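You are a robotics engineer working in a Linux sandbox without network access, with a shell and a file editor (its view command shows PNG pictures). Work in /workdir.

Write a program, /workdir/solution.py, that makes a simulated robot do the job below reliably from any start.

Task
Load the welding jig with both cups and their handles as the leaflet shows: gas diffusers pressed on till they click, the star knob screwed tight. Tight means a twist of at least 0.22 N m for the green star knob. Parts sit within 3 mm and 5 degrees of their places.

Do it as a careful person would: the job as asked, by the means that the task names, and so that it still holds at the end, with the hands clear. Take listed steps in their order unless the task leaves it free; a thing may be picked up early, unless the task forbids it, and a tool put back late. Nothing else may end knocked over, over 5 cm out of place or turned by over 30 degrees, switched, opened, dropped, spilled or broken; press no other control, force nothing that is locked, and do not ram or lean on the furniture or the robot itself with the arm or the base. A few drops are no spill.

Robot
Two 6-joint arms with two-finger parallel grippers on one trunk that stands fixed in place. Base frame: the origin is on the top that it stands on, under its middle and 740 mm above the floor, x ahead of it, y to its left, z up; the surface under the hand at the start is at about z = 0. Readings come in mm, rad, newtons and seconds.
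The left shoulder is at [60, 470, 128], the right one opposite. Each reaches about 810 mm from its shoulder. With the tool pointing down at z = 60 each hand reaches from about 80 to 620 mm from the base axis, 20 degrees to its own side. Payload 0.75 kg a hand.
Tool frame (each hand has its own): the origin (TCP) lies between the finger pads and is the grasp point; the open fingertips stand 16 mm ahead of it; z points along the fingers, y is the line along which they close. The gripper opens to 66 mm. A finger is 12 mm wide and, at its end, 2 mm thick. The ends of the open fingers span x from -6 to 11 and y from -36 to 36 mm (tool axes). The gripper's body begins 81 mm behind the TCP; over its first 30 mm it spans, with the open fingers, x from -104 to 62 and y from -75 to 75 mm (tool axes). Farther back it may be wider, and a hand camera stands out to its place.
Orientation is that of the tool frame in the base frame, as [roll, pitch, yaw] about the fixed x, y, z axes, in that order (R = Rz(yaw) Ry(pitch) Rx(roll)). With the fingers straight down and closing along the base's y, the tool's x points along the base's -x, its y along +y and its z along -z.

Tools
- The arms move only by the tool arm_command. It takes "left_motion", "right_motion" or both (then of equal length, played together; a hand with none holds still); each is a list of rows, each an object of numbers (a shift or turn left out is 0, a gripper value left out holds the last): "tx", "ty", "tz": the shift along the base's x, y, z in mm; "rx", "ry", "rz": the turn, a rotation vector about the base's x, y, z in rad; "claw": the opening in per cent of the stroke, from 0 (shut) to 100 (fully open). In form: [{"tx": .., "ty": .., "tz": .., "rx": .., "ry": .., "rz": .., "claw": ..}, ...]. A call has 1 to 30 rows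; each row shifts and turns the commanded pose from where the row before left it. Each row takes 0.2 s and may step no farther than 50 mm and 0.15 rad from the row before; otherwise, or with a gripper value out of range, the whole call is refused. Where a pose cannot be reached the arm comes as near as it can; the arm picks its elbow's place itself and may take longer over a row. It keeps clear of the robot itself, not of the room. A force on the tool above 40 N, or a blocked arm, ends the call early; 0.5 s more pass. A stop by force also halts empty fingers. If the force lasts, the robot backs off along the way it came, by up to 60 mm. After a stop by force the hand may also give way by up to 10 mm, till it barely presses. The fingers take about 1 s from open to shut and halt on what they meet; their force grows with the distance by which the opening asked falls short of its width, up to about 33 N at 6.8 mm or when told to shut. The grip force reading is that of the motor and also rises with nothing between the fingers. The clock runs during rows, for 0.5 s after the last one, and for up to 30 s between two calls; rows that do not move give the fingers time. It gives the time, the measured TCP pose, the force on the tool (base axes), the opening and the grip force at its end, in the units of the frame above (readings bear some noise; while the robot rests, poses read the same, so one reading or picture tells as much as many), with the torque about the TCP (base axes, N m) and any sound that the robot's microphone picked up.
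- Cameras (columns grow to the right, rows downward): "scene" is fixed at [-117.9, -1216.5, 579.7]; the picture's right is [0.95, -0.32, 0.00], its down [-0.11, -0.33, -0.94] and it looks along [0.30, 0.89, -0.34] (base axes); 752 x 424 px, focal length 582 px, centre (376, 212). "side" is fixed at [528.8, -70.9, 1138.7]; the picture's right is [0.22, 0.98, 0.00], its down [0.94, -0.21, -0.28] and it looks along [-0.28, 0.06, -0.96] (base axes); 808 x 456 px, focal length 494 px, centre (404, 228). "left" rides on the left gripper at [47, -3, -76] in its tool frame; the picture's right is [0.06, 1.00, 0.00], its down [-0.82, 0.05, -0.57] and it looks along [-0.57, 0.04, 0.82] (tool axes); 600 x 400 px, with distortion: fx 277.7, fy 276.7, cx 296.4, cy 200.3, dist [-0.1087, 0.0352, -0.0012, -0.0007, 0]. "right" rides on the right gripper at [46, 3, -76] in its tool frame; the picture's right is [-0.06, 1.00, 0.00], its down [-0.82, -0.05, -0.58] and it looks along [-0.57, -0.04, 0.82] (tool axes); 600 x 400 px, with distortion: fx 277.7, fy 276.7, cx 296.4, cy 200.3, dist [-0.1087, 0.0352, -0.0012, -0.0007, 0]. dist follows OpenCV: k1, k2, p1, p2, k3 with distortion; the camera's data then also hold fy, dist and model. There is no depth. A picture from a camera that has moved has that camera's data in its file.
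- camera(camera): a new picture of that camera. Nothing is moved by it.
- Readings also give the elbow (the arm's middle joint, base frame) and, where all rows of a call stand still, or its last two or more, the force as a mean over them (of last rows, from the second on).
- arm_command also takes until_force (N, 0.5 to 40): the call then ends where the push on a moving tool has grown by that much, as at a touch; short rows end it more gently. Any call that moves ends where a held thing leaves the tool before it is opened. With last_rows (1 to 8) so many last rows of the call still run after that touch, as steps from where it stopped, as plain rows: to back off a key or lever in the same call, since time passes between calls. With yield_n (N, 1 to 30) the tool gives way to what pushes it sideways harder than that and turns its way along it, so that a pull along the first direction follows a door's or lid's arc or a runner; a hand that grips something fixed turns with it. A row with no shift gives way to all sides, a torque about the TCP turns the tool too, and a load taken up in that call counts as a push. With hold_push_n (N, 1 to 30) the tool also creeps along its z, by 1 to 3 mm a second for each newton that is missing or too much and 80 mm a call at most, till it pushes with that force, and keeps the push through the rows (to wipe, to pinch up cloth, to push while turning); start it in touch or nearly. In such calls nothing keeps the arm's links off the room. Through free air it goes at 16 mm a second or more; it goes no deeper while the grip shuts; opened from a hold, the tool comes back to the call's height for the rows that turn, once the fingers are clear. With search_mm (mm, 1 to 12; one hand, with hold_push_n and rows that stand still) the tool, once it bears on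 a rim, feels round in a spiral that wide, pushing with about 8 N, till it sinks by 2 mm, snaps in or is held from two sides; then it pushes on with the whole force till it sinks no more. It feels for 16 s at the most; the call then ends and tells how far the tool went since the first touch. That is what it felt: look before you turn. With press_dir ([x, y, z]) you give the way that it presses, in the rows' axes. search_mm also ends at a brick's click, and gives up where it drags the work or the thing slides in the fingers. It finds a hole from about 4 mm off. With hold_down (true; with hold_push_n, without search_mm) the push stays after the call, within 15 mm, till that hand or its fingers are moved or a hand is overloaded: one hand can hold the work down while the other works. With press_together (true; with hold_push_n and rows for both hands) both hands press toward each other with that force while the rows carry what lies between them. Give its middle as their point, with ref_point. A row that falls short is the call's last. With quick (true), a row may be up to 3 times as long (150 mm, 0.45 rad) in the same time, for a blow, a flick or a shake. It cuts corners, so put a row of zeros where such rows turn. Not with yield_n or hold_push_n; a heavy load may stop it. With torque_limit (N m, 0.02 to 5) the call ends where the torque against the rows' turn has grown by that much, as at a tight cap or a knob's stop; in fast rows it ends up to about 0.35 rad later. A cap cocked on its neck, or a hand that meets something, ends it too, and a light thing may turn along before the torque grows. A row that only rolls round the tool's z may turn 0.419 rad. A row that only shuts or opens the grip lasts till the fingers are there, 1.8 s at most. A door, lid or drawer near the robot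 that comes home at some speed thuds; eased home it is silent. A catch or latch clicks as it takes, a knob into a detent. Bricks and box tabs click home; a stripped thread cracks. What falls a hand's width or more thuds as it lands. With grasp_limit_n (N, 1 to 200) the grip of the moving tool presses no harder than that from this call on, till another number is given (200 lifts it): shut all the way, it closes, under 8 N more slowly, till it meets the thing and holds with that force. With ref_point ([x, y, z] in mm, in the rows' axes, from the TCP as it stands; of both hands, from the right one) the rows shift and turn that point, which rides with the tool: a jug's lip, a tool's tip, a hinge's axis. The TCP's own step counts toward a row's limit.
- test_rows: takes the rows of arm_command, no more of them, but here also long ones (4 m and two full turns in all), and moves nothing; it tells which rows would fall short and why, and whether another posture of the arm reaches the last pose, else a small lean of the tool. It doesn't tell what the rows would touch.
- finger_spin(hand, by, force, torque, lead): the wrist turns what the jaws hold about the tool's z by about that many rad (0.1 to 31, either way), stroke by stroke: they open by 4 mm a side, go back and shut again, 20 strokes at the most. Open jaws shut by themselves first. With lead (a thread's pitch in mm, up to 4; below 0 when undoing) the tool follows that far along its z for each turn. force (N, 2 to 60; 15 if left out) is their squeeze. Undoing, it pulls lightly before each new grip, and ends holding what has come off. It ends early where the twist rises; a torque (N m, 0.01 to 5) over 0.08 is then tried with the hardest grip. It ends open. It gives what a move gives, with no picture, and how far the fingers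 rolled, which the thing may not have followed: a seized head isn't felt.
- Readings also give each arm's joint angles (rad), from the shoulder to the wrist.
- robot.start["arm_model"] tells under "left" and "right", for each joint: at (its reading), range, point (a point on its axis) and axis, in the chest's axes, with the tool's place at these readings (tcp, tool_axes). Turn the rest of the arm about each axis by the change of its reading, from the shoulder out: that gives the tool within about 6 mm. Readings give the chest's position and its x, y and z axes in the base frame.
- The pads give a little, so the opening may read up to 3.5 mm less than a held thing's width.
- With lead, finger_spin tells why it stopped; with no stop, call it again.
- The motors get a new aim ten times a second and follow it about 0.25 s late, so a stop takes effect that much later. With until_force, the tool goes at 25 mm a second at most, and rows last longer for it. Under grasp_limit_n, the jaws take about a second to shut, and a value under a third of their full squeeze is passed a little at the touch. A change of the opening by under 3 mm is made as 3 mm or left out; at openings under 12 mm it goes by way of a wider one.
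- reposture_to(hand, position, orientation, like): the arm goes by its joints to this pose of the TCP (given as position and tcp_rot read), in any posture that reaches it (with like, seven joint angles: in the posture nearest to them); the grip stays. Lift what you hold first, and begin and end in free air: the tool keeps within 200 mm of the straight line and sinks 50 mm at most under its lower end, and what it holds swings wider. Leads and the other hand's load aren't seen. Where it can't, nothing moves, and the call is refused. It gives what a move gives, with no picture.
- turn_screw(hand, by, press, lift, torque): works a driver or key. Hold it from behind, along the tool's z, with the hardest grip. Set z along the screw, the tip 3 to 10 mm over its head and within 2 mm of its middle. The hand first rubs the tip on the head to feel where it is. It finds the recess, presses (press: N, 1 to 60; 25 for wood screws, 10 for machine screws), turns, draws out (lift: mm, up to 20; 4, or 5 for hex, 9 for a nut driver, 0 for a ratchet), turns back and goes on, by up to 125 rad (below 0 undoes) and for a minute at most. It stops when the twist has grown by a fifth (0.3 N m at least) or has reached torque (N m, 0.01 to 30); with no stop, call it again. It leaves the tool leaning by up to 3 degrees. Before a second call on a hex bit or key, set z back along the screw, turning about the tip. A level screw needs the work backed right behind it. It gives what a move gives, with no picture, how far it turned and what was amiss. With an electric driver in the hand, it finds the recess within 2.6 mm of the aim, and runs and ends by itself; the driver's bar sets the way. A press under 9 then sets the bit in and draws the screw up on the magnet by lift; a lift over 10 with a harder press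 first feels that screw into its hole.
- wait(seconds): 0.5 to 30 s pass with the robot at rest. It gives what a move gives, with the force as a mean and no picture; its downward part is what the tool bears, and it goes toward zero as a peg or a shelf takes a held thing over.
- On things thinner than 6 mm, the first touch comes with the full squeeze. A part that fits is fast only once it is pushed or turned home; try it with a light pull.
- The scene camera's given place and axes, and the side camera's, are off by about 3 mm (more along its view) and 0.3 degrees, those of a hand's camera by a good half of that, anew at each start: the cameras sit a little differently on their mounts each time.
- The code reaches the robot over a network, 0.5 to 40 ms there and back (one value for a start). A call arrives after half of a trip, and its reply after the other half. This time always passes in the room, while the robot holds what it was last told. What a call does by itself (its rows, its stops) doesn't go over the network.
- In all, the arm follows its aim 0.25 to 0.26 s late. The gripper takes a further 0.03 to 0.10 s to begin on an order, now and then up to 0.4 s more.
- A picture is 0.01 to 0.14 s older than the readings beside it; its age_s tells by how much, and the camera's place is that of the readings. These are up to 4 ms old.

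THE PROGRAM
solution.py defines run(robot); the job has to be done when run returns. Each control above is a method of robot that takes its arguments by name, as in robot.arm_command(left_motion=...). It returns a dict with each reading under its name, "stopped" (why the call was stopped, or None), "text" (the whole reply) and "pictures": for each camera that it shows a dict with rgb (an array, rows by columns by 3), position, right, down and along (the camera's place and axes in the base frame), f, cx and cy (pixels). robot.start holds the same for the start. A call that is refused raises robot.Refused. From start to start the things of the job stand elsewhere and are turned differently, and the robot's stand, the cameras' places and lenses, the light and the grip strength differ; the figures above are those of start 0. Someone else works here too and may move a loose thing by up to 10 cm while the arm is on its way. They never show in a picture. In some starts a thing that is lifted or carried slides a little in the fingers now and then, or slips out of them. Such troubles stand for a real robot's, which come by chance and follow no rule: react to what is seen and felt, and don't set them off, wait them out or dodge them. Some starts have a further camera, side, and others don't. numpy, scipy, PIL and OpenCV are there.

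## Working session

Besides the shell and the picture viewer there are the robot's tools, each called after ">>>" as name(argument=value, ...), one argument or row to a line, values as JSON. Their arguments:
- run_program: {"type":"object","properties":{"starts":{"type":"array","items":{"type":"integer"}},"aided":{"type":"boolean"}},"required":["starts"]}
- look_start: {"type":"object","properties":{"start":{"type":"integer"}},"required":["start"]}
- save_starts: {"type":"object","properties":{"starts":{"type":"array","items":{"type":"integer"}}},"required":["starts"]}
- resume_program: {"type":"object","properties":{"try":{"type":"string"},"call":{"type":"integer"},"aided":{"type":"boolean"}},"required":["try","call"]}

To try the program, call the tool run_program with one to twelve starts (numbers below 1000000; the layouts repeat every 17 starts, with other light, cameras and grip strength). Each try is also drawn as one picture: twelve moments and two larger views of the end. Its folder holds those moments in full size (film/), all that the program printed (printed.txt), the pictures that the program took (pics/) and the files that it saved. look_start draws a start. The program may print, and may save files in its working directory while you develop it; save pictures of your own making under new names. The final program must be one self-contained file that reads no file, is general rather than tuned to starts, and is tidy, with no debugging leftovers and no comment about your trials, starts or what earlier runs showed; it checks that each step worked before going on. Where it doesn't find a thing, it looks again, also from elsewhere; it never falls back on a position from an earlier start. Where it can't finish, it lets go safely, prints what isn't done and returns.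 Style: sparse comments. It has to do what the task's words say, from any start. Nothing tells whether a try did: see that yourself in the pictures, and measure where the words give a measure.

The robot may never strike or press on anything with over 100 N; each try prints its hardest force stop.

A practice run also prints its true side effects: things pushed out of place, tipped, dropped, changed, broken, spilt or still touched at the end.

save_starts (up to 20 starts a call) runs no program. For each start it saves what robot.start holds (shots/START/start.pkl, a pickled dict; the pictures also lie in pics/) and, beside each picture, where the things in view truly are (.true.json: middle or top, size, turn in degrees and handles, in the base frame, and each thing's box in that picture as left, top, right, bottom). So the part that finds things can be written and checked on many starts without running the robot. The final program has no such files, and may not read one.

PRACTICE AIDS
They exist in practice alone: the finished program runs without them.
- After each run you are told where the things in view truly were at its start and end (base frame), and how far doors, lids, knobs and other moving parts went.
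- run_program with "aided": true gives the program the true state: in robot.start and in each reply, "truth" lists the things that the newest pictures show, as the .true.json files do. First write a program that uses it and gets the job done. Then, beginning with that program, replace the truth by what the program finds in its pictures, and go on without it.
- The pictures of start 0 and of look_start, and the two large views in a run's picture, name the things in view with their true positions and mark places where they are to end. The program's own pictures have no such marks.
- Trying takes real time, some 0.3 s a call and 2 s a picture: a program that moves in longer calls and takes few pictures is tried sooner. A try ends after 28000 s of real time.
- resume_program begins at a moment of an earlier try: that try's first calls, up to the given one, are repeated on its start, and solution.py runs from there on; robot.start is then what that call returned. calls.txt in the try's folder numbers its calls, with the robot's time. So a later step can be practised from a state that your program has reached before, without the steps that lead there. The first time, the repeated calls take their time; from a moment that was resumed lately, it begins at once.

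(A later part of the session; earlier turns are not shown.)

```bash
cd /workdir && cat src/i_job.py
```

```text
# ---------------------------------------------------------------- the job

# heading, radius and height of the hand about the left shoulder
SURVEY = ((0.1, 200, 290), (-0.65, 200, 290), (-1.35, 200, 290), (-1.35, 390, 280), (-0.95, 430, 270),
          (-0.5, 400, 280), (-0.05, 390, 280))
PARKED = 0.0, 210, 290


class Job:
    def __init__(self, robot):
        self.arms = [Arm(robot, name) for name in ("left", "right")]
        self.parts, self.scenery = [], []
        self.held = None
        self.tight = False

    # ---- surroundings

    def things(self, without=None):
        """(shape, pose) of all that is known to stand on the bench."""
        trunk = np.mean([arm.base()[:2, 3] for arm in self.arms], axis=0)
        return [(PLATE, np.eye(4)), (PINS, np.eye(4)), (TRUNK, shift(*trunk)),
                *((ARM_FOOT, shift(*arm.foot[:2])) for arm in self.arms), *self.scenery,
                *((part.kind.shape, part.pose) for part in self.parts if part is not without)]

    def screens(self, view, without=None):
        return [(part.kind.shape, inv(view.pose) @ part.pose) for part in self.parts if part is not without]

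    def missing(self, kind):
        return len(kind.seats) - sum(part.kind is kind for part in self.parts)

    def open_seats(self, kind):
        taken = [part.pose for part in self.parts if part.kind is kind and part.seated]
        return [seat for seat in kind.seats if all(norm(gap(seat, pose)[:2]) > 30 for pose in taken)]

    def nearest_arm(self, point):
        return min(self.arms, key=lambda arm: norm(arm.foot[:2] - point[:2]))

    # ---- moving about

    def travel(self, goal, opening=None):
        """Goes to the goal over the top of everything."""
        arm, room, start = self.arm, Room(self.things(self.held)), self.arm.pose
        bodies = [(hand_shape(round(max(arm.opening, opening or 0))), np.eye(4))]
        bodies += [(self.held.kind.shape, self.held.in_hand)] if self.held else []
        hang = max(T[2, 3] - apply(T @ at, shape.corners)[:, 2].min() for shape, at in bodies for T in (start, goal))
        for height in np.arange(85, 330, 20) + hang:
            path = arm.arc(start, goal, height)
            crossing = [T for T in path if T[2, 3] > height - 1]
            if all(room.clearance(shape, T @ at) > 17 for T in crossing for shape, at in bodies):
                break
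        arm.glide(path, opening=opening)

    def park(self):
        self.arm.trim = np.eye(4)
        if norm(gap(self.arm.pose, self.arm.from_polar(*PARKED))[:3]) > 30:
            self.travel(self.arm.from_polar(*PARKED))

    def use(self, arm):
        """One arm works at a time; the other one stays parked."""
        if arm is not self.arm:
            self.park()
        self.arm = arm
        return arm

    # ---- looking

    def look(self):
        """A picture whose pose is made exact by the jig, where that shows."""
        arm = self.arm
        arm.trim = np.eye(4)
        view = arm.look()
        if self.held:
            self.held.pose = arm.pose @ self.held.in_hand
        fit = Fit(view, JIG, inv(view.pose), arm.jig_spread(), self.screens(view), tries=600)
        dbg('jig', arm.name, fit.support, fit.length, to_twist(inv(arm.pose) @ inv(fit.pose) @ inv(arm.mount())))
        if fit.support > 0.75 and fit.length > 150:
            arm.learn(arm.q, fit)
            view.pose = inv(fit.pose)
            arm.trim = inv(arm.model(arm.q)) @ view.pose @ inv(arm.mount())
        dbg('view', view.pose, arm.gain, arm.level, arm.mount(), arm.opening, arm.base())
        return view

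    def calibrate(self):
        """Finds the jig and looks at it in several postures, so that the arm learns its errors."""
        arm = self.arm
        for x, y, z in (255, 250, 280), (290, 170, 310), (220, 110, 310), (260, 310, 310):
            self.face_jig(x, y, z)
            view = arm.look()
            balance(arm, view)
            view.pose = inv(arm.base()) @ view.pose
            arm.rough_base = inv(spot_plate(view))
            view = self.look()
            if arm.sightings:
                break
        else:
            raise Trouble("the jig is not to be seen")
        view.screens = []
        fingers = Fit(view, finger_shape(arm.opening, "any"), inv(arm.mount()), [1.5, 1.5, 2, 0.002, 0.002, 0.002])
        if fingers.support > 0.6:
            arm.learn(None, fingers)
        heading, radius = arm.polar(shift(0, arm.side * 110) @ DOWN)[:2]
        for z, inward, roll in (200, 0, 0), (200, 0, 1.3), (190, 0, -1.3), (150, -0.5, 0):
            goal = arm.within_reach([heading, radius + 80 * inward, z, 0, inward, roll * arm.side])
            arm.glide(arm.arc(arm.pose, goal, 200))
            self.look()
        arm.glide(arm.arc(arm.pose, arm.from_polar(*PARKED), 200))

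    def face_jig(self, x, y, z):
        arm = self.arm
        goal = arm.base() @ shift(x, arm.side * y, z) @ turn(z=-arm.side * np.pi / 2) @ DOWN
        if norm(gap(arm.pose, goal)[:3]) > 15:
            arm.glide(arm.arc(arm.pose, goal, 0))

    def survey(self, roll=0.0):
        views = []
        for arm in map(self.use, self.arms):
            self.park()
            for heading, radius, z in SURVEY:
                goal = arm.within_reach([heading * arm.side, radius, z, 0, 0, roll * arm.side])
                arm.glide(arm.arc(arm.pose, goal, 0), opening=STROKE)
                views.append(self.look())
                dbg('survey')
        return views

    def is_loose_part(self, finders, part):
        """Tells a part from the things already known and from finished mugs, which it notes as obstacles."""
        centre = part.kind.centre(part.pose)[None]
        if any(shape.distance(apply(inv(T), centre))[0] < 2 for shape, T in self.things() if shape is not PINS):
            return False
        mug = part.kind is CUP and CUP.tilt(part.pose) < 0.3 and has_handle(finders, part.pose)
        self.scenery += [(MUG, part.pose)] if mug else []
        return not mug

    def take_stock(self, views):
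        finders = [Finder(view, self.things()) for view in views]
        for kind in filter(self.missing, LEAFLET_ORDER):
            for part in gather(finders, kind, kind.stands):
                dbg('seen', kind.name, part.quality, part.pose)
                if part.quality > 0.6 and self.is_loose_part(finders, part) and self.missing(kind):
                    self.parts.append(part)

    def look_round(self, point, roll):
        arm, room = self.use(self.nearest_arm(point)), Room(self.things())
        heading, radius = arm.polar(shift(*point[:2]) @ DOWN)[:2]
        for z in range(230, 331, 25):
            goal = arm.within_reach([heading, np.clip(radius - 30, 200, 430), z, 0, 0, roll])
            if room.clearance(hand_shape(STROKE), goal) > 17:
                break
        self.travel(goal, STROKE)
        return self.look()

    def search(self, kind, point):
        """Looks for a lost part, first round the point and then all over the bench."""
        finders, refuted = [], []
        for roll in None, 0, 1.6, -1.6:
            views = [self.look_round(point, way) for way in (-1.6, 0, 1.6)] if roll is None else self.survey(roll)
            finders += [Finder(view, self.things()) for view in views]
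            for part in gather(finders, kind, kind.stands + kind.falls):
                dbg('seen', kind.name, part.quality, part.pose, float(kind.tilt(part.pose)))
                place = kind.centre(part.pose)[:2]
                worthwhile = part.quality > 0.6 or norm(place - point[:2]) < 250
                if worthwhile and all(norm(place - spot) > 30 for spot in refuted) and self.is_loose_part(finders, part):
                    part = part if kind.tilt(part.pose) < 0.3 and part.quality > 0.8 else self.examine(part)
                    if part:
                        return self.parts.append(part)
                    refuted.append(place)
        raise Trouble(f"a {kind.name} is nowhere to be seen")

    def examine(self, part):
        """Finds out from four sides how a part lies; gives None if it is no such part."""
        centre, axis = part.kind.centre(part.pose), part.pose[:3, 2]
        arm, room, finders = self.use(self.nearest_arm(centre)), Room(self.things()), []
        for side in np.arctan2(axis[1], axis[0]) + np.arange(4) * np.pi / 2:
            for back, lean in itertools.product((140, 170, 200), (0.35, 0, -0.3)):
                T = (shift(*centre) @ turn(z=side) @ shift(back, 0, back) @ turn(y=lean) @ turn(z=np.pi) @ DOWN
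                     @ shift(*-arm.mount()[:3, 3]))
                if T[2, 3] > 85 and arm.ease(T) > 0 and room.hand_room(T, STROKE) > 15 and arm.allows(T, STROKE):
                    self.travel(T, STROKE)
                    finders.append(Finder(self.look(), self.things()))
                    break
        part = likeliest(finders, part) if finders else part
        return part if part.quality > 0.45 and self.is_loose_part(finders, part) else None

    def refit(self, view, part, pose, spread):
        fit = Fit(view, part.kind.shape, inv(view.pose) @ pose, spread, self.screens(view, part))
        dbg('fit', part.kind.name, fit.support, fit.length, fit.pose, gap(pose, view.pose @ fit.pose), fit.score)
        return fit

    def locate(self, part):
        """Measures a loose part's pose anew from where the hand is."""
        view, kind, planned = self.look(), part.kind, part.pose
        finder, tipped = Finder(view, self.things(part)), kind.tilt(planned) > 0.03
        if kind.mirrors(planned):
            found = finder.sharpen(kind, planned)
            pose, support = found.pose, np.sqrt(found.quality)
        else:
            spread = [3, 3, 2.5, 0.04, 0.04, 0.1] if tipped else [3, 3, 2.5, 0.004, 0.004, 0.1 * bool(kind.period) + 1e-4]
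            fit = max((self.refit(view, part, guess, level_spread(kind, guess, spread))
                       for guess in (planned, finder.overlap(kind, planned, 12)[1])), key=lambda fit: fit.score)
            pose, support = view.pose @ fit.pose, fit.support
        dbg('hover', kind.name, support, finder.overlap(kind, pose, 0)[0], finder.merit(Part(kind, pose, 0.0)), gap(planned, pose))
        if support < 0.45:
            raise Trouble(f"the {kind.name} does not lie where it did")
        if kind is BLOCK and not tipped:
            turned = finder.identify(kind, pose).pose
            pose = turned if norm(gap(pose, turned)[3:]) > 0.5 else pose
        part.pose = pose
        if norm(gap(planned, pose)[:3]) > 18 or norm(gap(planned, pose)[3:]) > 0.3:
            raise Shifted(f"the {kind.name} lies otherwise than it seemed")

    def look_in_hand(self):
        """Measures how the part sits in the fingers; tells whether it was found there."""
        arm, part, view, best = self.arm, self.held, self.look(), None
        firm, loose = [1, 0.4, 1, 0.02, 0.04, 0.03], [3, 0.4, 3, 0.02, 0.16, 0.03]
        for slide, spread in [(0, firm)] + [(slide, loose) for slide in range(0, 31, 5)]:
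            pose = shift(z=-slide) @ arm.pose @ part.in_hand
            fit = self.refit(view, part, pose, respread(inv(pose) @ arm.pose @ shift(*PAD), spread))
            merit = fit.support + 0.15 * (spread is firm)
            if best is None or merit > best[0]:
                best = merit, fit
            if best[0] > 0.9:
                break
        fit = best[1]
        dbg('inhand', part.kind.name, fit.support, gap(part.in_hand, arm.mount() @ fit.pose), arm.opening)
        if fit.support > 0.35:
            part.pose, part.in_hand = view.pose @ fit.pose, arm.mount() @ fit.pose
        return fit.support > 0.35

    def check_hold(self, move, slack):
        part = move.part
        if not move.grasp.fits(self.arm.opening):
            raise Trouble(f"the {part.kind.name} has slipped out of the fingers")
        if not move.grasp.blind and not part.kind.mirrors(part.pose):
            found = self.look_in_hand()
            slip = to_twist(shift(*-PAD) @ part.in_hand @ move.grasp.pose @ shift(*PAD))
            if not found or norm(slip[:3]) > slack or norm(slip[3:]) > 0.2:
                raise Trouble(f"the {part.kind.name} has slid in the fingers")

    def inspect(self, part, seat):
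        """Looks whether the part lies at its seat, and notes how well it sits there."""
        view, kind = self.look(), part.kind
        proud = KNOB.rest if kind is KNOB else 0.0
        guess = shift(z=proud / 2) @ seat
        fit = self.refit(view, part, guess, level_spread(kind, guess, [1.5, 1.5, 3, 0.04, 0.04, 0.04 + proud / 30]))
        if fit.support < 0.7:
            loose = self.refit(view, part, shift(z=4) @ guess, level_spread(kind, guess, [3, 3, 5, 0.15, 0.15, 0.1]))
            fit = loose if loose.support > fit.support + 0.15 else fit
        if fit.support < 0.35:
            return False
        pose = view.pose @ fit.pose
        off, turned = kind.centre(pose) - kind.centre(seat), gap(seat, pose)[3:]
        dbg('check', kind.name, fit.support, np.r_[off, turned])
        straight = norm(turned[:2]) < 0.075 and (abs(turned[2]) < 0.075 or kind.period < 1)
        part.seated = straight and norm(off[:2]) < 2.5 and off[2] < proud + 2.8 and (kind is not DIFFUSER or part.snapped)
        part.pose = seat if part.seated and kind is not KNOB else pose
        return True

    # ---- taking a part and putting it down

    def pick(self, move):
        arm, part, grasp = self.use(move.arm), move.part, move.grasp
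        part.pose, arm.sounds = move.source, ""
        self.travel(part.pose @ grasp.pose @ shift(z=-HOVER), grasp.opening)
        self.locate(part)
        T = part.pose @ grasp.pose
        near = (apply(part.pose, part.kind.shape.corners)[:, 2].max() + 14 - apply(T, TIP)[2]) / -T[2, 2]
        if near < HOVER - 15:
            arm.line(T @ shift(z=-near), step=15)
            self.locate(part)
            T = part.pose @ grasp.pose
        arm.line(shift(z=1.5) @ T, step=12)
        arm.settle(T, PAD, 1.2)
        arm.grip(0)
        dbg('grip', part.kind.name, arm.opening, gap(arm.pose, T))
        if not grasp.fits(arm.opening):
            raise Trouble(f"the {part.kind.name} is not between the fingers")
        part.in_hand = inv(arm.pose) @ part.pose
        part.in_hand[1, 3] -= apply(part.in_hand @ grasp.pose, PAD)[1]
        self.held, part.origin = part, part.pose
        arm.line(shift(z=25) @ arm.pose, step=12)
        self.check_hold(move, 7)

    def set_down(self, pose):
        arm, part = self.arm, self.held
        way = gap(arm.pose @ part.in_hand, pose)
        if norm(way[:2]) > 15 or norm(way[3:]) > 0.3:
            self.travel(shift(z=35) @ pose @ inv(part.in_hand))
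            if not part.kind.mirrors(pose):
                self.look_in_hand()
            arm.line(shift(z=12) @ pose @ inv(part.in_hand), step=8)
        arm.line(shift(z=-1.5) @ pose @ inv(part.in_hand), step=4, free=False)
        part.pose = pose

    def let_go(self, move):
        arm = self.arm
        arm.grip(move.grasp.opening)
        self.held = None
        if move.part.kind is HANDLE and move.part.pose[2, 3] > 45:
            arm.line(shift(*(-18 * arm.pose[:2, 2])) @ arm.pose, step=4)
        arm.withdraw(HOVER - 5)

    # ---- seating it

    def insert(self, move):
        arm, part, kind = self.arm, move.part, move.part.kind

        def tool(height):
            return shift(z=height) @ move.seat @ inv(part.in_hand)

        def height():
            return gap(move.seat, arm.pose @ part.in_hand)[2]

        def sink(aim, enough):
            arm.line(tool(aim), step=4, free=False)
            for radius in 0.8, 1.5, 2.2:
                dbg('sink', aim, gap(move.seat, arm.pose @ part.in_hand))
                if height() < enough:
                    break
                arm.glide([shift(*xyz) @ tool(aim) for xyz in circle(radius, 0, count=8)] + [tool(aim)], free=False)
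            return height() < enough

        aside = shift(*move.seat[:3, 0] * kind.detour[0])
        self.travel(aside @ tool(max(kind.touch + 15, kind.detour[1] + 10)))
        self.check_hold(move, 30)
        arm.line(aside @ tool(kind.touch + 5), step=8)
        for _ in range(3):
            self.check_hold(move, 30)
            arm.settle(tool(kind.touch + 3), part.in_hand[:3, 3], 0.7)
            dbg('over', gap(move.seat, arm.pose @ part.in_hand))
            if sink(kind.touch - 5.5, kind.touch - 3):
                sink(kind.rest - 1.5, kind.rest + 2.5)
                self.look_in_hand()
                dbg('down', gap(move.seat, arm.pose @ part.in_hand))
                if height() < kind.touch - 3:
                    return
            arm.line(shift(z=kind.touch + 6 - height()) @ arm.pose, step=4)
        raise Trouble(f"the {kind.name} does not go onto its seat")

    def press_home(self, move):
        """Grips the diffuser above its shoulder and pushes, ever harder, until it snaps."""
        arm = self.arm
        T = shift(z=SHOULDER - apply(move.grasp.pose, TIP)[2]) @ move.seat @ move.grasp.pose
        arm.grip(move.grasp.width + 6)
        self.held = None
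        arm.line(shift(z=3) @ T, step=8)
        arm.settle(shift(z=2) @ T, PAD, 1.0)
        arm.grip(0)
        for push in range(8, 33, 4):
            if arm.clicked:
                break
            arm.load = -push
            arm.glide([shift(z=gap(T, arm.pose)[2]) @ T], free=False)
            dbg('press', push, gap(T, arm.pose), arm.reply[arm.name + '_ft_force'], arm.opening, arm.sounds)
        arm.load = 0
        arm.follow([arm.q], free=False)

    def tighten(self, knob):
        """Screws the knob down stroke by stroke until it resists with the twist TIGHT."""
        arm, seat = self.use(self.nearest_arm(np.zeros(2))), KNOB.seats[0]
        grips = [seat @ turn(z=yaw_of(knob.pose)) @ spin @ shift(z=26) @ DOWN for spin in KNOB.spins]
        T = min(grips, key=lambda T: arm.joints_for(T)[5] if arm.ease(shift(z=40) @ T) > 0 else np.inf)
        self.travel(shift(z=40) @ T, 56)
        stroke = (2.9 - arm.q[5]) // KNOB.period * KNOB.period
        advance, height = stroke / (2 * np.pi) * THREAD_PITCH, gap(seat, knob.pose)[2]
        arm.line(shift(z=height) @ T, step=10)
        for _ in range(14):
            arm.settle(shift(z=max(height, 0)) @ T, np.zeros(3), 1.0)
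            start = arm.q[5]
            arm.grip(0)
            whole = arm.roll(stroke, advance, torque_limit=0.2)
            dbg('stroke', whole, arm.q[5], arm.twist, arm.opening, height)
            while (not whole or arm.twist > 0.2) and arm.twist < TIGHT and arm.q[5] < 2.85 and arm.opening > 35:
                arm.roll(0.1)
                dbg('twist', arm.q[5], arm.twist, arm.opening)
            resists, turned = arm.twist >= TIGHT, arm.q[5] - start
            height -= advance * turned / stroke
            arm.grip(56)
            if resists or abs(turned - stroke) > 0.15:
                break
            arm.roll(-turned)
        arm.line(shift(z=45) @ arm.pose, step=10)
        seen = self.inspect(knob, seat @ turn(z=yaw_of(knob.pose) - turned))
        self.tight = resists and seen and gap(seat, knob.pose)[2] < 2.5

    # ---- the whole of it

    def carry_out(self, move):
        part = move.part
        dbg('move', part.kind.name, move.arm.name, move.cost, move.seat is not None, move.grasp.pose, move.source, move.target)
        self.pick(move)
        if move.seat is None:
            self.set_down(move.target)
            return self.let_go(move)
        self.insert(move)
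        if part.kind is DIFFUSER:
            self.press_home(move)
        self.let_go(move)
        part.snapped = self.arm.clicked
        if not self.inspect(part, move.seat):
            raise Trouble(f"the {part.kind.name} is not at its seat")

    def recover(self, move, known):
        """Puts the part back if it is still held, frees the hand, and finds out where the part is."""
        arm, part = self.arm, move.part
        arm.load, part.snapped = 0, arm.clicked
        for _ in range(3):
            if self.held and move.grasp.fits(arm.opening) and not known and not part.snapped:
                with contextlib.suppress(Trouble):
                    self.set_down(part.origin)
                    known = move.grasp.fits(arm.opening)
        point = apply(arm.pose, PAD)
        self.let_go(move)
        arm.anchor()
        if not known and move.seat is not None and norm(point[:2] - move.seat[:2, 3]) < 30:
            known = self.inspect(part, move.seat)
        if not known:
            self.parts.remove(part)
            self.search(part.kind, point)

    def next_move(self, kind):
        def planner(part):
            return Planner(self.arms, Room(self.things(part)), part, self.open_seats(part.kind))

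        loose = [part for part in self.parts if not part.seated]
        planners = [planner(part) for part in loose if part.kind is kind]
        plans = [list(map(Planner.direct, planners, order)) for order in itertools.permutations(range(len(planners)))]
        move = cheapest(min(plans, key=lambda plan: sum(min(move.cost, 7) for move in plan)))
        if move.cost > 6:
            move = cheapest([move, *(planner.relay(move.cost) for planner in planners)])
        for wanted in (planner.part for planner in planners):
            for distance, k in sorted((norm(gap(part.pose, wanted.pose)[:2]), k) for k, part in enumerate(loose)):
                if move.cost == np.inf and distance < ELBOW_ROOM - 10 and (distance or kind.tilt(wanted.pose) > 0.3):
                    move = planner(loose[k]).shunt(wanted.pose[:2, 3])
        if move.cost == np.inf:
            raise Trouble(f"found no way to take the {kind.name} to its seat")
        return move

    def load(self, kind):
        for _ in range(9 * len(kind.seats)):
            while self.missing(kind):
                self.search(kind, np.zeros(2))
            move = self.next_move(kind)
            try:
                self.carry_out(move)
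            except Trouble as trouble:
                print(trouble)
                dbg('trouble', str(trouble))
                self.recover(move, isinstance(trouble, Shifted))
            if not self.open_seats(kind):
                return
        raise Trouble(f"the {kind.name} would not be seated")

    def work(self):
        for self.arm in self.arms:
            self.arm.anchor()
            self.face_jig(255, 250, 280)
        for self.arm in self.arms:
            self.calibrate()
        views = self.survey()
        self.scenery.append((LEAFLET, spot_leaflet(views)))
        self.take_stock(views)
        if any(map(self.missing, LEAFLET_ORDER)):
            self.take_stock(views + self.survey(1.6))
        for kind in LEAFLET_ORDER:
            self.load(kind)
        for _ in range(5):
            if not self.tight:
                self.tighten(next(part for part in self.parts if part.kind is KNOB))

    def finish(self):
        with contextlib.suppress(Trouble):
            self.arm.load, self.held = 0, None
            self.arm.grip(self.arm.opening + 10)
            self.park()
        unseated = [f"{len(self.open_seats(kind))} x {kind.name}" for kind in LEAFLET_ORDER if self.open_seats(kind)]
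        print("Not seated: " + ", ".join(unseated) if unseated else "All parts are seated.")
        print("The star knob is tight." if self.tight else "The star knob is not tight.")


def run(robot):
    job = Job(robot)
    try:
        job.work()
    except Trouble as trouble:
        print("Stopped:", trouble)
    job.finish()
```

```bash
cd /workdir && cat src/c_parts.py
```

```text
# The jig's frame is the world frame: origin on the bench under the stud, the nipples at +x.
PLATE_TOP, STUD_TOP = 16.0, 135.5
STATION, BLOCK_AT, HANDLE_AT, NIPPLE = 60.0, 105.3, 98.7, (43.0, 100.0)
SIDES = (1, -1)


def jig_shape():
    def pin(r, bottom, top, at, tone="any"):
        return lathe([(r, bottom), (r, top - 1.1), (r - 1.1, top)], tone, at)

    z = PLATE_TOP
    solids = [box((-65, 65), (-145, 145), (0, z)), lathe([(7, z), (7, z + 8)]), pin(3.95, z + 9, STUD_TOP, (0, 0))]
    for s in SIDES:
        at = NIPPLE[0], s * NIPPLE[1]
        solids += [lathe([(9.1, z), (9.1, z + 4)], "brass", at, 6), pin(4, z + 4, z + 17, at, "brass"),
                   pin(6, z, z + 9, (0, s * STATION)), *(pin(3, z, z + 8.5, (7 * a, s * 111.5)) for a in SIDES)]
    screws = [ring(4.7, z + 0.1, "dark", (52 * a, 132 * b)) for a in SIDES for b in SIDES]
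    return Shape(solids, [border(64.7, 144.7, z - 0.3, "plate"), *screws])


def block_shape():
    wall = (13, 24), (6.7, 24), (6.7, 42), (9, 45), (13, 45)
    back = (15, 24), (7, 24), (7, 45), (15, 45)
    return Shape([box((-15, 15), (-13, 13), (0, 24), "blue"),
                  Solid([(x, y, z) for y in (-6.7, 6.7) for x, z in back], "blue"),
                  *(Solid([(x, s * y, z) for x in (-15, 15) for y, z in wall], "blue") for s in SIDES)])


def handle_shape():
    """The handle as it lies on the bench: its back at +x, its legs at +y and -y."""
    bend = [(5.5 + 8.2 * np.sin(a), 11 + 8.2 * np.cos(a), np.sin(a), np.cos(a)) for a in np.linspace(0, np.pi / 2, 4)]
    path = [(-13.7, 19.2, 0, 1)] + bend
    path += [(x, -y, nx, -ny) for x, y, nx, ny in path[::-1]]
    sections = [[(x - d * nx, y - d * ny, z) for d in (0, 2.4) for z in (-0.15, 12.15)] for x, y, nx, ny in path]
    return Shape(Solid(a + b, "grey") for a, b in zip(sections, sections[1:]))


def knob_shape():
    lobe = [(r, s * w, z) for r, w in ((15.5, 5), (20.9, 2.65)) for s in SIDES for z in (10, 24)]
    return Shape([lathe([(8, 0), (8, 10)]), lathe([(16.5, 10), (16.5, 24)], "green"),
                  *(Solid(apply(turn(z=k * 2 * np.pi / 7), lobe), "green") for k in range(7))], [ring(4.2, 24, "dark")])


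def leaflet_shape():
    """Its frame lies at the middle of the lower edge; the sheet leans back toward +x."""
    sheet = Solid([(x + d, y, z) for x, z in ((0, 1), (134, 265)) for d in (0, 1.5) for y in (-210, 210)], "plate", 6)
    return Shape([sheet, Solid([(x, y, z) for x, z in ((8, 0), (193, 0), (120, 220)) for y in (-200, 200)])])


TIP, PAD, CAMERA = np.array([[3.4, 0, 15.7], [3.4, 0, 7.7], [47, 0, -76]])
STROKE = 66.0


def finger_shape(opening, tone=None):
    """Both fingers in the tool frame, from sections of depth, half width, inner and outer face."""
    sections = (0, 5, 0, 2.2), (30, 12.3, 1.2, 10.8), (56, 22, 2.3, 21), (97, 30, 4, 24)
    return Shape(Solid([(TIP[0] + a * w, s * (opening / 2 + y), TIP[2] - depth)
                        for depth, w, *faces in sections[k:k + 2] for y in faces for a in SIDES], None if k else tone)
                 for s in SIDES for k in range(3))


def finger_screen(opening):
    """What the fingers hide from the hand camera, with their round roots."""
    roots = [box((-5, 28), (s * opening / 2, s * (opening / 2 + 25)), (-85, -49)) for s in SIDES]
    return Shape(finger_shape(opening).solids + roots)


GRIPPER_BODY = [box((-25, 30), (-76, 76), (-130, -81)), box((25, 62), (-18, 18), (-105, -66)),
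                Solid([(x, y, z) for y in (-26, 26) for x, z in
                       ((-25, -100), (-60, -81), (-80, -81), (-104, -105), (-104, -140), (-25, -150))]),
                box((-35, 35), (-35, 35), (-235, -130))]


@functools.lru_cache(None)
def hand_shape(opening):
    return Shape(finger_shape(opening).solids + GRIPPER_BODY)


JIG, LEAFLET = jig_shape(), leaflet_shape()
PLATE, PINS = Shape(JIG.solids[:1]), Shape(JIG.solids[1:])
TRUNK = Shape([lathe([(48, 0), (48, 60)]), lathe([(36, 60), (30, 105)]),
               Solid(np.vstack([circle(22, 105), circle(22, 600, (-110, 0))]))])
MUG = Shape([lathe([(52, 0), (52, 62)])])
ARM_FOOT = Shape([lathe([(105, 0), (105, 12)]), lathe([(72, 12), (72, 78)]), lathe([(48, 78), (48, 175)])])


class Kind:
    """A sort of part.

    period: the turn that maps it onto itself (0 if round).
    holds: where the pads can pinch it, as (point, closing direction, width); the first one serves to seat it.
    touch, rest: its heights over the seat when it first meets its guide and when it is let go.
    detour: (shift, height) to pass a neighbour's rim on the way down.
    falls: the tilts (degrees about x and y) in which it can come to lie when dropped.
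    mouths: its dark openings, as (middle, normal, way from the middle to the brighter surface beside it).
    """

    def __init__(self, name, shape, tone, period, holds, seats, touch, rest=0.0, detour=(0, 0), reversible=False,
                 falls=(), mouths=()):
        self.name, self.shape, self.tone, self.period, self.mouths = name, shape, tone, period, mouths
        self.holds, self.seats, self.touch, self.rest, self.detour = holds, seats, touch, rest, detour
        self.height = shape.corners[:, 2].max() + shape.corners[:, 2].min()
        self.radius = norm(shape.corners[:, :2], axis=1).max()
        self.stands = [turn(z=a) for a in np.arange(0, period or 0.1, min(0.27, 8 / self.radius))]
        self.falls = [turn(z=a) @ self.laid(tilt) for tilt in falls for a in np.arange(0, 6.28, np.pi / 12)]
        self.spins = [turn(z=a) for a in np.arange(0, 6.28, period or np.pi / 12)]
        if reversible:
            self.spins += [spin @ shift(z=self.height) @ turn(x=np.pi) for spin in self.spins]

    def laid(self, tilt):
        pose = turn(*np.radians(tilt)) @ shift(z=-self.height / 2)
        return shift(z=-apply(pose, self.shape.corners)[:, 2].min()) @ pose

    def tilt(self, pose):
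        return min(tilt_of(pose), tilt_of(pose @ self.spins[-1]))

    def centre(self, pose):
        return apply(pose, UP * self.height / 2)

    def mirrors(self, pose):
        """A lying cup shows no edges to rely on, only its sheen."""
        return self is CUP and self.tilt(pose) > 1

    def patches(self, pose, eye):
        """Corners (world frame) of the convex pieces that show in the part's tone."""
        if not self.mirrors(pose):
            own = [s.corners for s in self.shape.solids if s.tone == self.tone]
            return [apply(pose, P) for P in own or [e[:, :3] for e, _ in self.shape.marks]]
        foot, rim = (apply(pose, circle(r, z, count=36)) for r, z in ((24, 1), (25, 62)))
        normals, to_eye = (rim - rim.mean(0)) / 25, eye - (foot + rim) / 2
        to_eye /= norm(to_eye, axis=1)[:, None]
        facing = (normals * to_eye).sum(1)
        skyward = np.flatnonzero((facing > 0) & (2 * facing * normals[:, 2] - to_eye[:, 2] > SKY))
        mouth = [rim] if (eye - rim[0]) @ pose[:3, 2] > 0 or not len(skyward) else []
        return mouth + [np.vstack([(ends[k] + ends[[k - 1, (k + 1) % 36]]) / 2 for ends in (foot, rim)]) for k in skyward]


class Part:
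    def __init__(self, kind, pose, quality=1.0, distance=0.0):
        self.kind, self.pose, self.quality, self.distance = kind, pose, quality, distance
        self.seated = self.snapped = False
        self.in_hand = self.origin = None


def stations(z):
    return [shift(0, s * STATION, z) for s in SIDES]


def outward(y, z):
    return [shift(0, s * y, z) @ turn(z=s * np.pi / 2) for s in SIDES]


def across(width, z, x=0.0, direction=np.pi / 2):
    return (x, 0, z), direction, width


NEST = Kind("copper nest", Shape([lathe([(29, 0), (29, 18)], "copper")]),
            "copper", 0, [across(58, 12)], stations(PLATE_TOP), 9)
BLOCK = Kind("blue handle block", block_shape(), "blue", 2 * np.pi, [across(26, 16, 4.5), across(30, 16, 0, 0)],
             outward(BLOCK_AT, PLATE_TOP), 8.5, detour=(3, 18), falls=[(0, 90), (0, -90), (90, 0), (-90, 0), (0, 180)],
             mouths=[*(((x, 0, 45), (0, 0, 1), (0, 11, 0)) for x in (-11, 0)), ((-15, 0, 33), (-1, 0, 0), (0, 10, 0))])
DIFFUSER = Kind("gas diffuser", Shape([lathe([(8.9, 0), (8.9, 25)], "brass"),
                                       lathe([(7.85, 25), (7.85, 50), (6.3, 53)], "brass")]),
                "brass", 0, [across(18, 12.5)], [shift(NIPPLE[0], s * NIPPLE[1], 21) for s in SIDES], 12,
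                falls=[(0, 90), (0, 180)], mouths=[((0, 0, 0), (0, 0, -1), (0, 7, 0))])
CUP = Kind("steel cup", Shape([lathe([(25, 0), (25, 62)])], [ring(24.6, 62, "ridge")]),
           "grey", 0, [across(50, 42)], stations(26), 8, falls=[(0, 90)])
HANDLE = Kind("cup handle", handle_shape(), "grey", 2 * np.pi, [across(2, 12.7, 12.5, 0), across(38, 11.3, 1)],
              [T @ turn(x=np.pi / 2) @ shift(z=-6) for T in outward(HANDLE_AT, 59.5)], 20.5, 12, (5, 47.5), True,
              falls=[(0, 90), (0, -90), (90, 0)])
DISC = Kind("red pressure disc", Shape([lathe([(21, 0), (23, 6)]), lathe([(25, 6), (25, 16)], "red"),
                                        lathe([(7, 16), (7, 30.5), (5.5, 32)], "red")]),
            "red", 0, [across(14, 27.5)], stations(82), 6, falls=[(0, 90), (0, 141)])
BAR = Kind("grey clamp bar", Shape([box((-80, 80), (-13, 13), (0, 12), "grey")],
                                   [ring(r, 12, "any", (x, 0)) for r, x in ((7.7, -60), (4.7, 0), (7.7, 60))]),
           "grey", np.pi, [across(26, 11.3)], [shift(z=98) @ turn(z=np.pi / 2)], STUD_TOP - 98, reversible=True)
COLLAR = Kind("brass collar", Shape([lathe([(11, 0), (11, 12)], "brass")], [ring(4.5, 12, "dark")]),
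              "brass", 0, [across(22, 11.3)], [shift(z=110)], STUD_TOP - 110, reversible=True, falls=[(0, 90)])
KNOB = Kind("green star knob", knob_shape(), "green", 2 * np.pi / 7, [across(40, 20)], [shift(z=122)],
            STUD_TOP - 122, 7.3, falls=[(0, -40), (0, -90), (0, 180)])
LEAFLET_ORDER = NEST, BLOCK, DIFFUSER, CUP, HANDLE, DISC, BAR, COLLAR, KNOB
SHOULDER, THREAD_PITCH, TIGHT = 26.5, 1.25, 0.42
```

```bash
cd /workdir && cat src/a_geom.py src/b_shapes.py src/d_vision.py
```

```text
"""Loads cup jig 417: nests, blocks, diffusers, cups, handles, discs, bar, collar, star knob.

The arms' readings are only roughly true, so every grasp and every fit is steered by the hand
camera: edge models of the jig and of the parts give their poses relative to the hand.
Lengths are in mm, angles in rad; a pose is a 4 x 4 matrix.
"""
import collections
import contextlib
import functools
import itertools

import cv2
import numpy as np
from scipy.spatial import ConvexHull, cKDTree
from scipy.spatial.transform import Rotation

norm = np.linalg.norm
inv = np.linalg.inv
UP = np.array([0.0, 0.0, 1.0])


# ---------------------------------------------------------------- poses

def shift(x=0.0, y=0.0, z=0.0):
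    T = np.eye(4)
    T[:3, 3] = x, y, z
    return T


def turn(x=0.0, y=0.0, z=0.0):
    T = np.eye(4)
    T[:3, :3] = cv2.Rodrigues(np.array([x, y, z], float))[0]
    return T


def from_twist(t):
    return shift(*t[:3]) @ turn(*t[3:6])


def rotvec(T):
    return Rotation.from_matrix(T[:3, :3]).as_rotvec()


def to_twist(T):
    return np.r_[T[:3, 3], rotvec(T)]


def gap(A, B):
    """Shift and turn, in the outer axes, that take pose A to pose B."""
    return np.r_[B[:3, 3] - A[:3, 3], rotvec(B[:3, :3] @ A[:3, :3].T)]


def moved(A, step):
    B = turn(*step[3:]) @ A
    B[:3, 3] = A[:3, 3] + step[:3]
    return B


def between(A, B, step):
    """Poses along the straight way from A to B, ending with B."""
    way = gap(A, B)
    count = int(max(norm(way[:3]) / step, norm(way[3:]) / 0.12)) + 1
    return [moved(A, way * k / count) for k in range(1, count + 1)]


def respread(T, spread):
    """A spread of twists given in frame T, as it shows in the frame that T is given in."""
    return np.array([to_twist(T @ from_twist(0.01 * s) @ inv(T)) for s in np.diag(spread)]).T * 100


def apply(T, P):
    return np.asarray(P) @ T[:3, :3].T + T[:3, 3]


def wrap(angle, period=2 * np.pi):
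    return (angle + period / 2) % period - period / 2


def yaw_of(T):
    return np.arctan2(T[1, 0], T[0, 0])


def tilt_of(T):
    return np.arccos(np.clip(T[2, 2], -1, 1))


def ramp(x, zero, one):
    return np.clip((x - zero) / (one - zero), 0, 1)


DOWN = turn(y=np.pi)


# ---------------------------------------------------------------- shapes

BEVEL = 0.2


class Solid:
    """A convex body, with points sampled along its edges."""

    def __init__(self, corners, tone=None, spacing=1.5):
        hull = ConvexHull(np.asarray(corners, float))
        self.corners, self.tone = hull.points[hull.vertices], tone
        self.planes = np.unique(hull.equations.round(5), axis=0)
        self.centre = (self.corners.min(0) + self.corners.max(0)) / 2
        self.radius = norm(self.corners - self.centre, axis=1).max()
        rows = []
        for face, k in np.argwhere(hull.neighbors > np.arange(len(hull.neighbors))[:, None]) if tone else ():
            n1, n2 = hull.equations[[face, hull.neighbors[face, k]], :3]
            if n1 @ n2 < 0.9999:
                a, b = hull.points[np.delete(hull.simplices[face], k)]
                length = norm(b - a)
                count = max(1, round(length / spacing))
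                at = a + (np.arange(count)[:, None] + 0.5) / count * (b - a)
                rows.append(np.c_[at, np.tile(np.r_[(b - a) / length, n1, n2, length / count], (count, 1))])
        self.edges = np.vstack(rows) if rows else np.zeros((0, 13))
        self.sharp = (self.edges[:, 6:9] * self.edges[:, 9:12]).sum(1) < 0.5

    def edges_from(self, eye):
        """The silhouette and the creases that face the eye, as rows of point, tangent, outward direction, length."""
        e = self.edges
        ray = eye - e[:, :3]
        ray /= norm(ray, axis=1)[:, None]
        a, b = (ray * e[:, 6:9]).sum(1), (ray * e[:, 9:12]).sum(1)
        out = np.cross(e[:, 3:6], ray)
        out *= (np.sign((out * (e[:, 6:9] + e[:, 9:12])).sum(1) + 1e-9) / (norm(out, axis=1) + 1e-9))[:, None]
        rows = np.c_[e[:, :6], out, e[:, 12]]
        rows[self.sharp, :3] -= BEVEL / 2 * (e[self.sharp, 6:9] + e[self.sharp, 9:12])
        return rows[(a > 0) != (b > 0)], rows[(a > 0.12) & (b > 0.12) & self.sharp]

    def hides(self, eye, P, grow=0.0, far=1.0):
        """Which sight lines from eye to P (prolonged far times) pass through the body."""
        ray, to = P - eye, self.centre - eye
        near = to @ to - (ray @ to) ** 2 / (ray * ray).sum(1) < (self.radius + 2 * abs(grow)) ** 2
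        if near.any():
            slope = ray[near] @ self.planes[:, :3].T + 1e-12
            t = (grow - self.planes[:, :3] @ eye - self.planes[:, 3]) / slope
            near[near] = np.where(slope < 0, t, 0).max(1, initial=0) < np.where(slope > 0, t, far).min(1, initial=far)
        return near

    def distance(self, P):
        return (P @ self.planes[:, :3].T + self.planes[:, 3]).max(1)

    def skin(self, spacing):
        points = []
        for a, b, c in self.corners[ConvexHull(self.corners).simplices]:
            count = int(2 * max(norm(b - a), norm(c - a)) / spacing) + 1
            u, v = np.array(np.tril_indices(count + 1))[:, :, None] / count
            points.append(a + (1 - u) * (b - a) + v * (c - a))
        return np.vstack(points)


def box(x, y, z, tone=None, spacing=1.5):
    return Solid(list(itertools.product(x, y, z)), tone, spacing)


def circle(r, z, at=(0, 0), count=None, phase=0.0):
    a = phase + np.linspace(0, 2 * np.pi, count or int(np.clip(4 * r, 28, 72)), endpoint=False)
    return np.c_[at[0] + r * np.cos(a), at[1] + r * np.sin(a), np.full(len(a), z)]


def lathe(profile, tone=None, at=(0, 0), count=None, phase=0.0):
    count = count or len(circle(max(r for r, _ in profile), 0))
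    return Solid(np.vstack([circle(r, z, at, count, phase) for r, z in profile]), tone)


def ring(r, z, tone, at=(0, 0)):
    """A level circular edge on a part's face, such as the mouth of a hole."""
    out = circle(1, 0, count=len(circle(r, 0)))
    length = np.full(len(out), 2 * np.pi * r / len(out))
    return np.c_[circle(r, z, at), np.cross(UP, out), out, length], tone


def border(x, y, z, tone):
    """A level rectangular edge, sampled sparsely so that its length does not outweigh finer marks."""
    rows = []
    for k, (out, half) in enumerate([(x, y), (y, x)] * 2):
        R = turn(z=k * np.pi / 2)[:3, :3]
        rows += [np.r_[R @ (out, along, z), R[:, 1], R[:, 0], 1.2] for along in np.arange(2 - half, half - 1, 4)]
    return np.array(rows), tone


class Shape:
    def __init__(self, solids, marks=()):
        self.solids, self.marks = list(solids), list(marks)
        self.corners = np.vstack([s.corners for s in self.solids])
        for solid, other in itertools.permutations(self.solids, 2):
            e = solid.edges
            for way in (0.2, -0.2):
                solid.sharp &= other.distance(e[:, :3] + way * (e[:, 6:9] - e[:, 9:12])) > 0

    @functools.lru_cache(None)
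    def skin(self, spacing=4.0):
        """Points all over the surface."""
        points = np.vstack([self.corners, *(s.skin(spacing) for s in self.solids)])
        return points[np.unique(np.round(points / spacing), axis=0, return_index=True)[1]]

    def distance(self, P):
        return np.min([s.distance(P) for s in self.solids], axis=0)

    def hides(self, eye, P, grow=0.0, far=1.0):
        return np.any([s.hides(eye, P, grow, far) for s in self.solids], axis=0)

    def edges(self, eye):
        """The edges that show from eye, as (rows, tone) pairs."""
        found = [(np.zeros((0, 10)), "any")]
        for solid in self.solids:
            if solid.tone:
                e, creases = solid.edges_from(eye)
                for other in self.solids:
                    if other is not solid and len(e):
                        far = 9.0 if other.tone == solid.tone else 1.0
                        e = e[~other.hides(eye, e[:, :3] + 0.9 * e[:, 6:9] + 0.01 * (eye - e[:, :3]), far=far)]
                found.append((e, solid.tone))
                if norm(eye - solid.centre) < 210:
                    found.append((creases[~self.hides(eye, creases[:, :3], -0.5)], "any"))
        for e, tone in self.marks:
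            if eye[2] > e[0, 2] + 10:
                blurred = tone == "ridge" and norm(eye - e[:, :3].mean(0)) > 230
                found.append((e[~self.hides(eye, e[:, :3] + 0.5 * UP)], "grey" if blurred else tone))
        return found


# ---------------------------------------------------------------- vision

BENCH_CHROMA = np.array([0.19, 0.23])


def chroma(rgb):
    logs = np.log(rgb + 8.0)
    return logs[..., 0] - logs[..., 1], logs[..., 1] - logs[..., 2]


def likeness(tone, rgb, level):
    """How well white-balanced colours fit a material, from 0 to 1; level is the bench's brightness."""
    a, b = chroma(rgb)
    light = rgb.mean(-1) / level
    if tone == "red":
        return ramp(a - 0.8 * np.maximum(b, 0), 0.2, 0.6)
    if tone == "green":
        return ramp(-a, 0.1, 0.5) * ramp(b, 0.0, 0.25)
    if tone == "blue":
        return ramp(-a - b, 0.15, 0.6) * ramp(-b, 0.0, 0.15)
    if tone == "copper":
        return ramp(a + 0.5 * b, 0.45, 0.8) * ramp(a - 0.3 * b, 0.1, 0.25) * ramp(b - 0.4 * a, -0.05, 0.15)
    if tone == "brass":
        return ramp(b, 0.3, 0.55) * ramp(a - 0.25 * b, 0.42, 0.28) * ramp(a, -0.1, 0.05)
    if tone == "plate":
        return ramp(a + b, 0.4, 0.2) * ramp(a + b, -0.4, -0.2) * ramp(light, 0.4, 0.9)
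    if tone == "bench":
        return ramp(np.hypot(a - BENCH_CHROMA[0], b - BENCH_CHROMA[1]), 0.15, 0.08) * ramp(light, 0.4, 0.6)
    if tone == "paper":
        return ramp(a + b, 0.4, 0.25) * ramp(light, 1.3, 1.7)
    if tone == "grey":
        return ramp(a + b, 0.42, 0.22) * ramp(a + b, -0.4, -0.2) * ramp(a, -0.3, -0.15)
    if tone == "dark":
        return ramp(np.log(light + 0.05), 0.5, -1.3)
    raise ValueError(tone)


class View:
    """One picture with its camera; pose is the camera's place in the base frame."""

    def __init__(self, picture):
        self.rgb = picture["rgb"].astype(np.float32)
        self.size = np.array(self.rgb.shape[1::-1])
        self.focal = np.array([picture["f"], picture.get("fy", picture["f"])])
        self.centre = np.array([picture["cx"], picture["cy"]]) - 0.5
        self.dist = np.array(picture.get("dist", np.zeros(5)), float)
        self.pose = shift(*picture["position"])
        self.pose[:3, :3] = Rotation.from_matrix(np.c_[picture["right"], picture["down"], picture["along"]]).as_matrix()
        self.level = 85.0
        self.screens = []

    def project(self, P):
        x, y = (P[..., i] / np.maximum(P[..., 2], 1.0) for i in (0, 1))
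        k1, k2, p1, p2, _ = self.dist
        r2 = np.minimum(x * x + y * y, 4.0)
        k = 1 + k1 * r2 + k2 * r2 * r2
        u = x * k + 2 * p1 * x * y + p2 * (r2 + 2 * x * x)
        v = y * k + p1 * (r2 + 2 * y * y) + 2 * p2 * x * y
        return np.stack([u, v], -1) * self.focal + self.centre

    def on_level(self, uv, z):
        """World points at height z that show at these pixels."""
        K = np.array([[self.focal[0], 0, self.centre[0]], [0, self.focal[1], self.centre[1]], [0, 0, 1]])
        xy = cv2.undistortPoints(np.reshape(uv, (-1, 1, 2)).astype(float), K, self.dist)[:, 0]
        rays = np.c_[xy, np.ones(len(xy))] @ self.pose[:3, :3].T
        return self.pose[:3, 3] + rays * (self.pose[2, 3] - z) / np.maximum(-rays[:, 2:], 0.01)

    def shows(self, P, border=3.0, screens=()):
        """Which points (camera frame) lie in the picture and behind neither finger nor screen."""
        uv = self.project(P)
        ok = (P[:, 2] > 0.4 * norm(P[:, :2], axis=1)) & ((uv > border) & (uv < self.size - 1 - border)).all(1)
        for shape, T in [*self.screens, *screens]:
            if ok.any():
                back = inv(T)
                ok[ok] = ~shape.hides(back[:3, 3], apply(back, P[ok]), grow=1.0)
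        return ok

    def sample(self, uv):
        uv = uv.astype(np.float32)
        return cv2.remap(self.rgb, uv[..., 0], uv[..., 1], cv2.INTER_LINEAR, borderMode=cv2.BORDER_REPLICATE)


class Trace:
    """The edges of a shape at pose T (camera frame), and the picture's evidence across each of them."""

    STEP = 0.5

    def __init__(self, view, shape, T, reach, screens=()):
        groups = shape.edges(inv(T)[:3, 3])
        e = np.vstack([rows for rows, _ in groups])
        tones = np.concatenate([np.full(len(rows), tone) for rows, tone in groups])
        seen = view.shows(apply(T, e[:, :3]), screens=screens)
        e, self.tones = e[seen], tones[seen]
        self.points = e[:, :3]
        self.uv = view.project(apply(T, self.points))
        if len(e) == 0:
            return
        slope = np.stack([view.project(apply(T, self.points + d)) - self.uv for d in np.eye(3) * 0.01], -1) * 100
        along = np.einsum("nij,nj->ni", slope, e[:, 3:6])
        pixels = norm(along, axis=1) + 1e-9
        along /= pixels[:, None]
        self.normal = along[:, ::-1] * [1, -1]
        self.normal *= np.sign(np.einsum("ni,nij,nj->n", self.normal, slope, e[:, 6:9]))[:, None]
        g = np.einsum("ni,nij->nj", self.normal, slope)
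        self.jacobian = np.c_[g, np.cross(self.points, g)]
        self.weight = np.minimum(pixels * e[:, 9], 6.0) / 6.0
        self.offsets = np.arange(-reach - 3, reach + 3.01, self.STEP)
        line = self.uv[:, None] + self.offsets[None, :, None] * self.normal[:, None]
        colours = sum(view.sample(line + k * along[:, None]) for k in (-1.2, 0, 1.2)) / 3
        colours = cv2.GaussianBlur(colours, (7, 1), 1.0)
        self.contrast = norm(np.gradient(colours, axis=1), axis=2) / (colours.mean(2) + 0.3 * view.level)
        self.slope = norm(np.gradient(colours, axis=1), axis=2)
        gate = np.full(self.contrast.shape, 0.7)
        for tone in set(self.tones):
            rows = self.tones == tone
            if tone == "ridge":
                half = int(np.clip(round(0.5 * np.median(norm(g, axis=1))), 1, 3))
                light = cv2.blur(colours[rows].mean(2), (2 * half - 1, 1))
                flanks = np.array([np.roll(light, way * (2 * half + 2), 1) for way in SIDES])
                self.contrast[rows] = np.maximum(light - flanks.max(0), 0) / (light + 0.3 * view.level) * 0.6
                self.slope[rows] = 2 * light - flanks.sum(0)
            elif tone != "any":
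                fits = likeness(tone, colours[rows], view.level)
                gate[rows] = ramp(np.roll(fits, 4, 1) - np.roll(fits, -4, 1), 0.03, 0.3)
        self.evidence = (0.4 + 0.6 * gate) * ramp(self.contrast / (self.contrast + 0.05), 0.2, 0.8)
        self.evidence[:, :6] = self.evidence[:, -6:] = 0

    def peaks(self):
        """Offset and strength of the three best edge candidates across each point."""
        s = self.slope
        left, right = np.roll(s, 1, 1), np.roll(s, -1, 1)
        strength = np.where((s >= left) & (s > right), self.evidence, 0)
        at = self.offsets + self.STEP * 0.5 * (right - left) / np.maximum(2 * s - left - right, 1e-6)
        best = np.argsort(-strength, axis=1)[:, :3]
        return np.take_along_axis(at, best, 1).clip(-200, 200), np.take_along_axis(strength, best, 1)


class Fit:
    """Pose of a shape in the camera frame. spread (6 x k) spans how far the guess may be off."""

    def __init__(self, view, shape, guess, spread, screens=(), tries=300):
        self.view, self.shape, self.guess, self.screens = view, shape, guess, screens
        self.spread = np.diag(spread) if np.ndim(spread) == 1 else spread
        self.pose, self.support, self.length, self.score, self.info = guess, 0.0, 0.0, -np.inf, np.zeros((6, 6))
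        trace = Trace(view, shape, guess, 1, screens)
        if len(trace.uv) < 12:
            return
        reach = float(np.clip(2.5 * np.percentile(norm(trace.jacobian @ self.spread, axis=1), 80), 4, 45))
        for x in self.stage(np.zeros(self.spread.shape[1]), reach, tries):
            for narrower in [0.4 * reach] * (reach > 15) + [min(reach, 5), 3]:
                x = self.stage(x, narrower, tries // 2, last=narrower == 3)[0]

    def stage(self, x, reach, tries, last=False):
        """Searches reach pixels round the pose x; gives the best few distinct results."""
        trace = Trace(self.view, self.shape, self.guess @ from_twist(self.spread @ x), reach, self.screens)
        if len(trace.uv) < 12:
            return [x]
        at, strength = trace.peaks()
        J = trace.jacobian @ self.spread
        metric = J.T @ J / len(J)
        starts = np.zeros((1, len(x)))
        if reach > 5:
            scatter = np.linalg.cholesky(inv(np.eye(len(x)) + metric / (0.6 * reach) ** 2))
            starts = np.vstack([starts, np.random.default_rng(0).normal(size=(tries, len(x))) @ scatter.T * 1.2])
            miss = at[None] - (starts @ J.T)[..., None]
            score = (strength / (1 + (miss / (0.15 * reach)) ** 2)).max(2) @ trace.weight
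            starts = starts[np.r_[0, np.argsort(-score)[:8]]]
        widths = np.geomspace(max(0.25 * reach, 1.0), 0.7, 8 if reach > 5 else 4)
        runs = sorted((self.descend(J, at, strength, trace.weight, x, dx, widths) for dx in starts), key=lambda r: -r[0])
        score, dx, weight, miss = runs[0]
        if last and score > self.score:
            self.score, self.pose = score, self.guess @ from_twist(self.spread @ (x + dx))
            self.trace, self.hit = trace, (np.abs(miss) < 1.2) & (weight > 0.05 * trace.weight)
            self.length = 6 * trace.weight.sum()
            self.support = trace.weight[self.hit].sum() / trace.weight.sum()
            self.info = trace.jacobian.T @ (trace.jacobian * weight[:, None])
        distinct = []
        for other, dx, _, _ in runs:
            if other >= score - 0.3 * abs(score) and all((dx - d) @ metric @ (dx - d) > 4 for d in distinct):
                distinct.append(dx)
        return [x + dx for dx in distinct[:3]]

    @staticmethod
    def descend(J, at, strength, length, x, dx, widths):
        rows = np.arange(len(J))
        for width in widths:
            miss = at - (J @ dx)[:, None]
            pull = strength / (1 + (miss / width) ** 2) ** 2
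            best = pull.argmax(1)
            miss, weight = miss[rows, best], pull[rows, best] * length * (0.7 / width) ** 2
            dx = dx + np.linalg.solve(J.T @ (J * weight[:, None]) + np.eye(len(x)), J.T @ (weight * miss) - x - dx)
        return weight.sum() - 0.5 * (x + dx) @ (x + dx), dx, weight, miss
```

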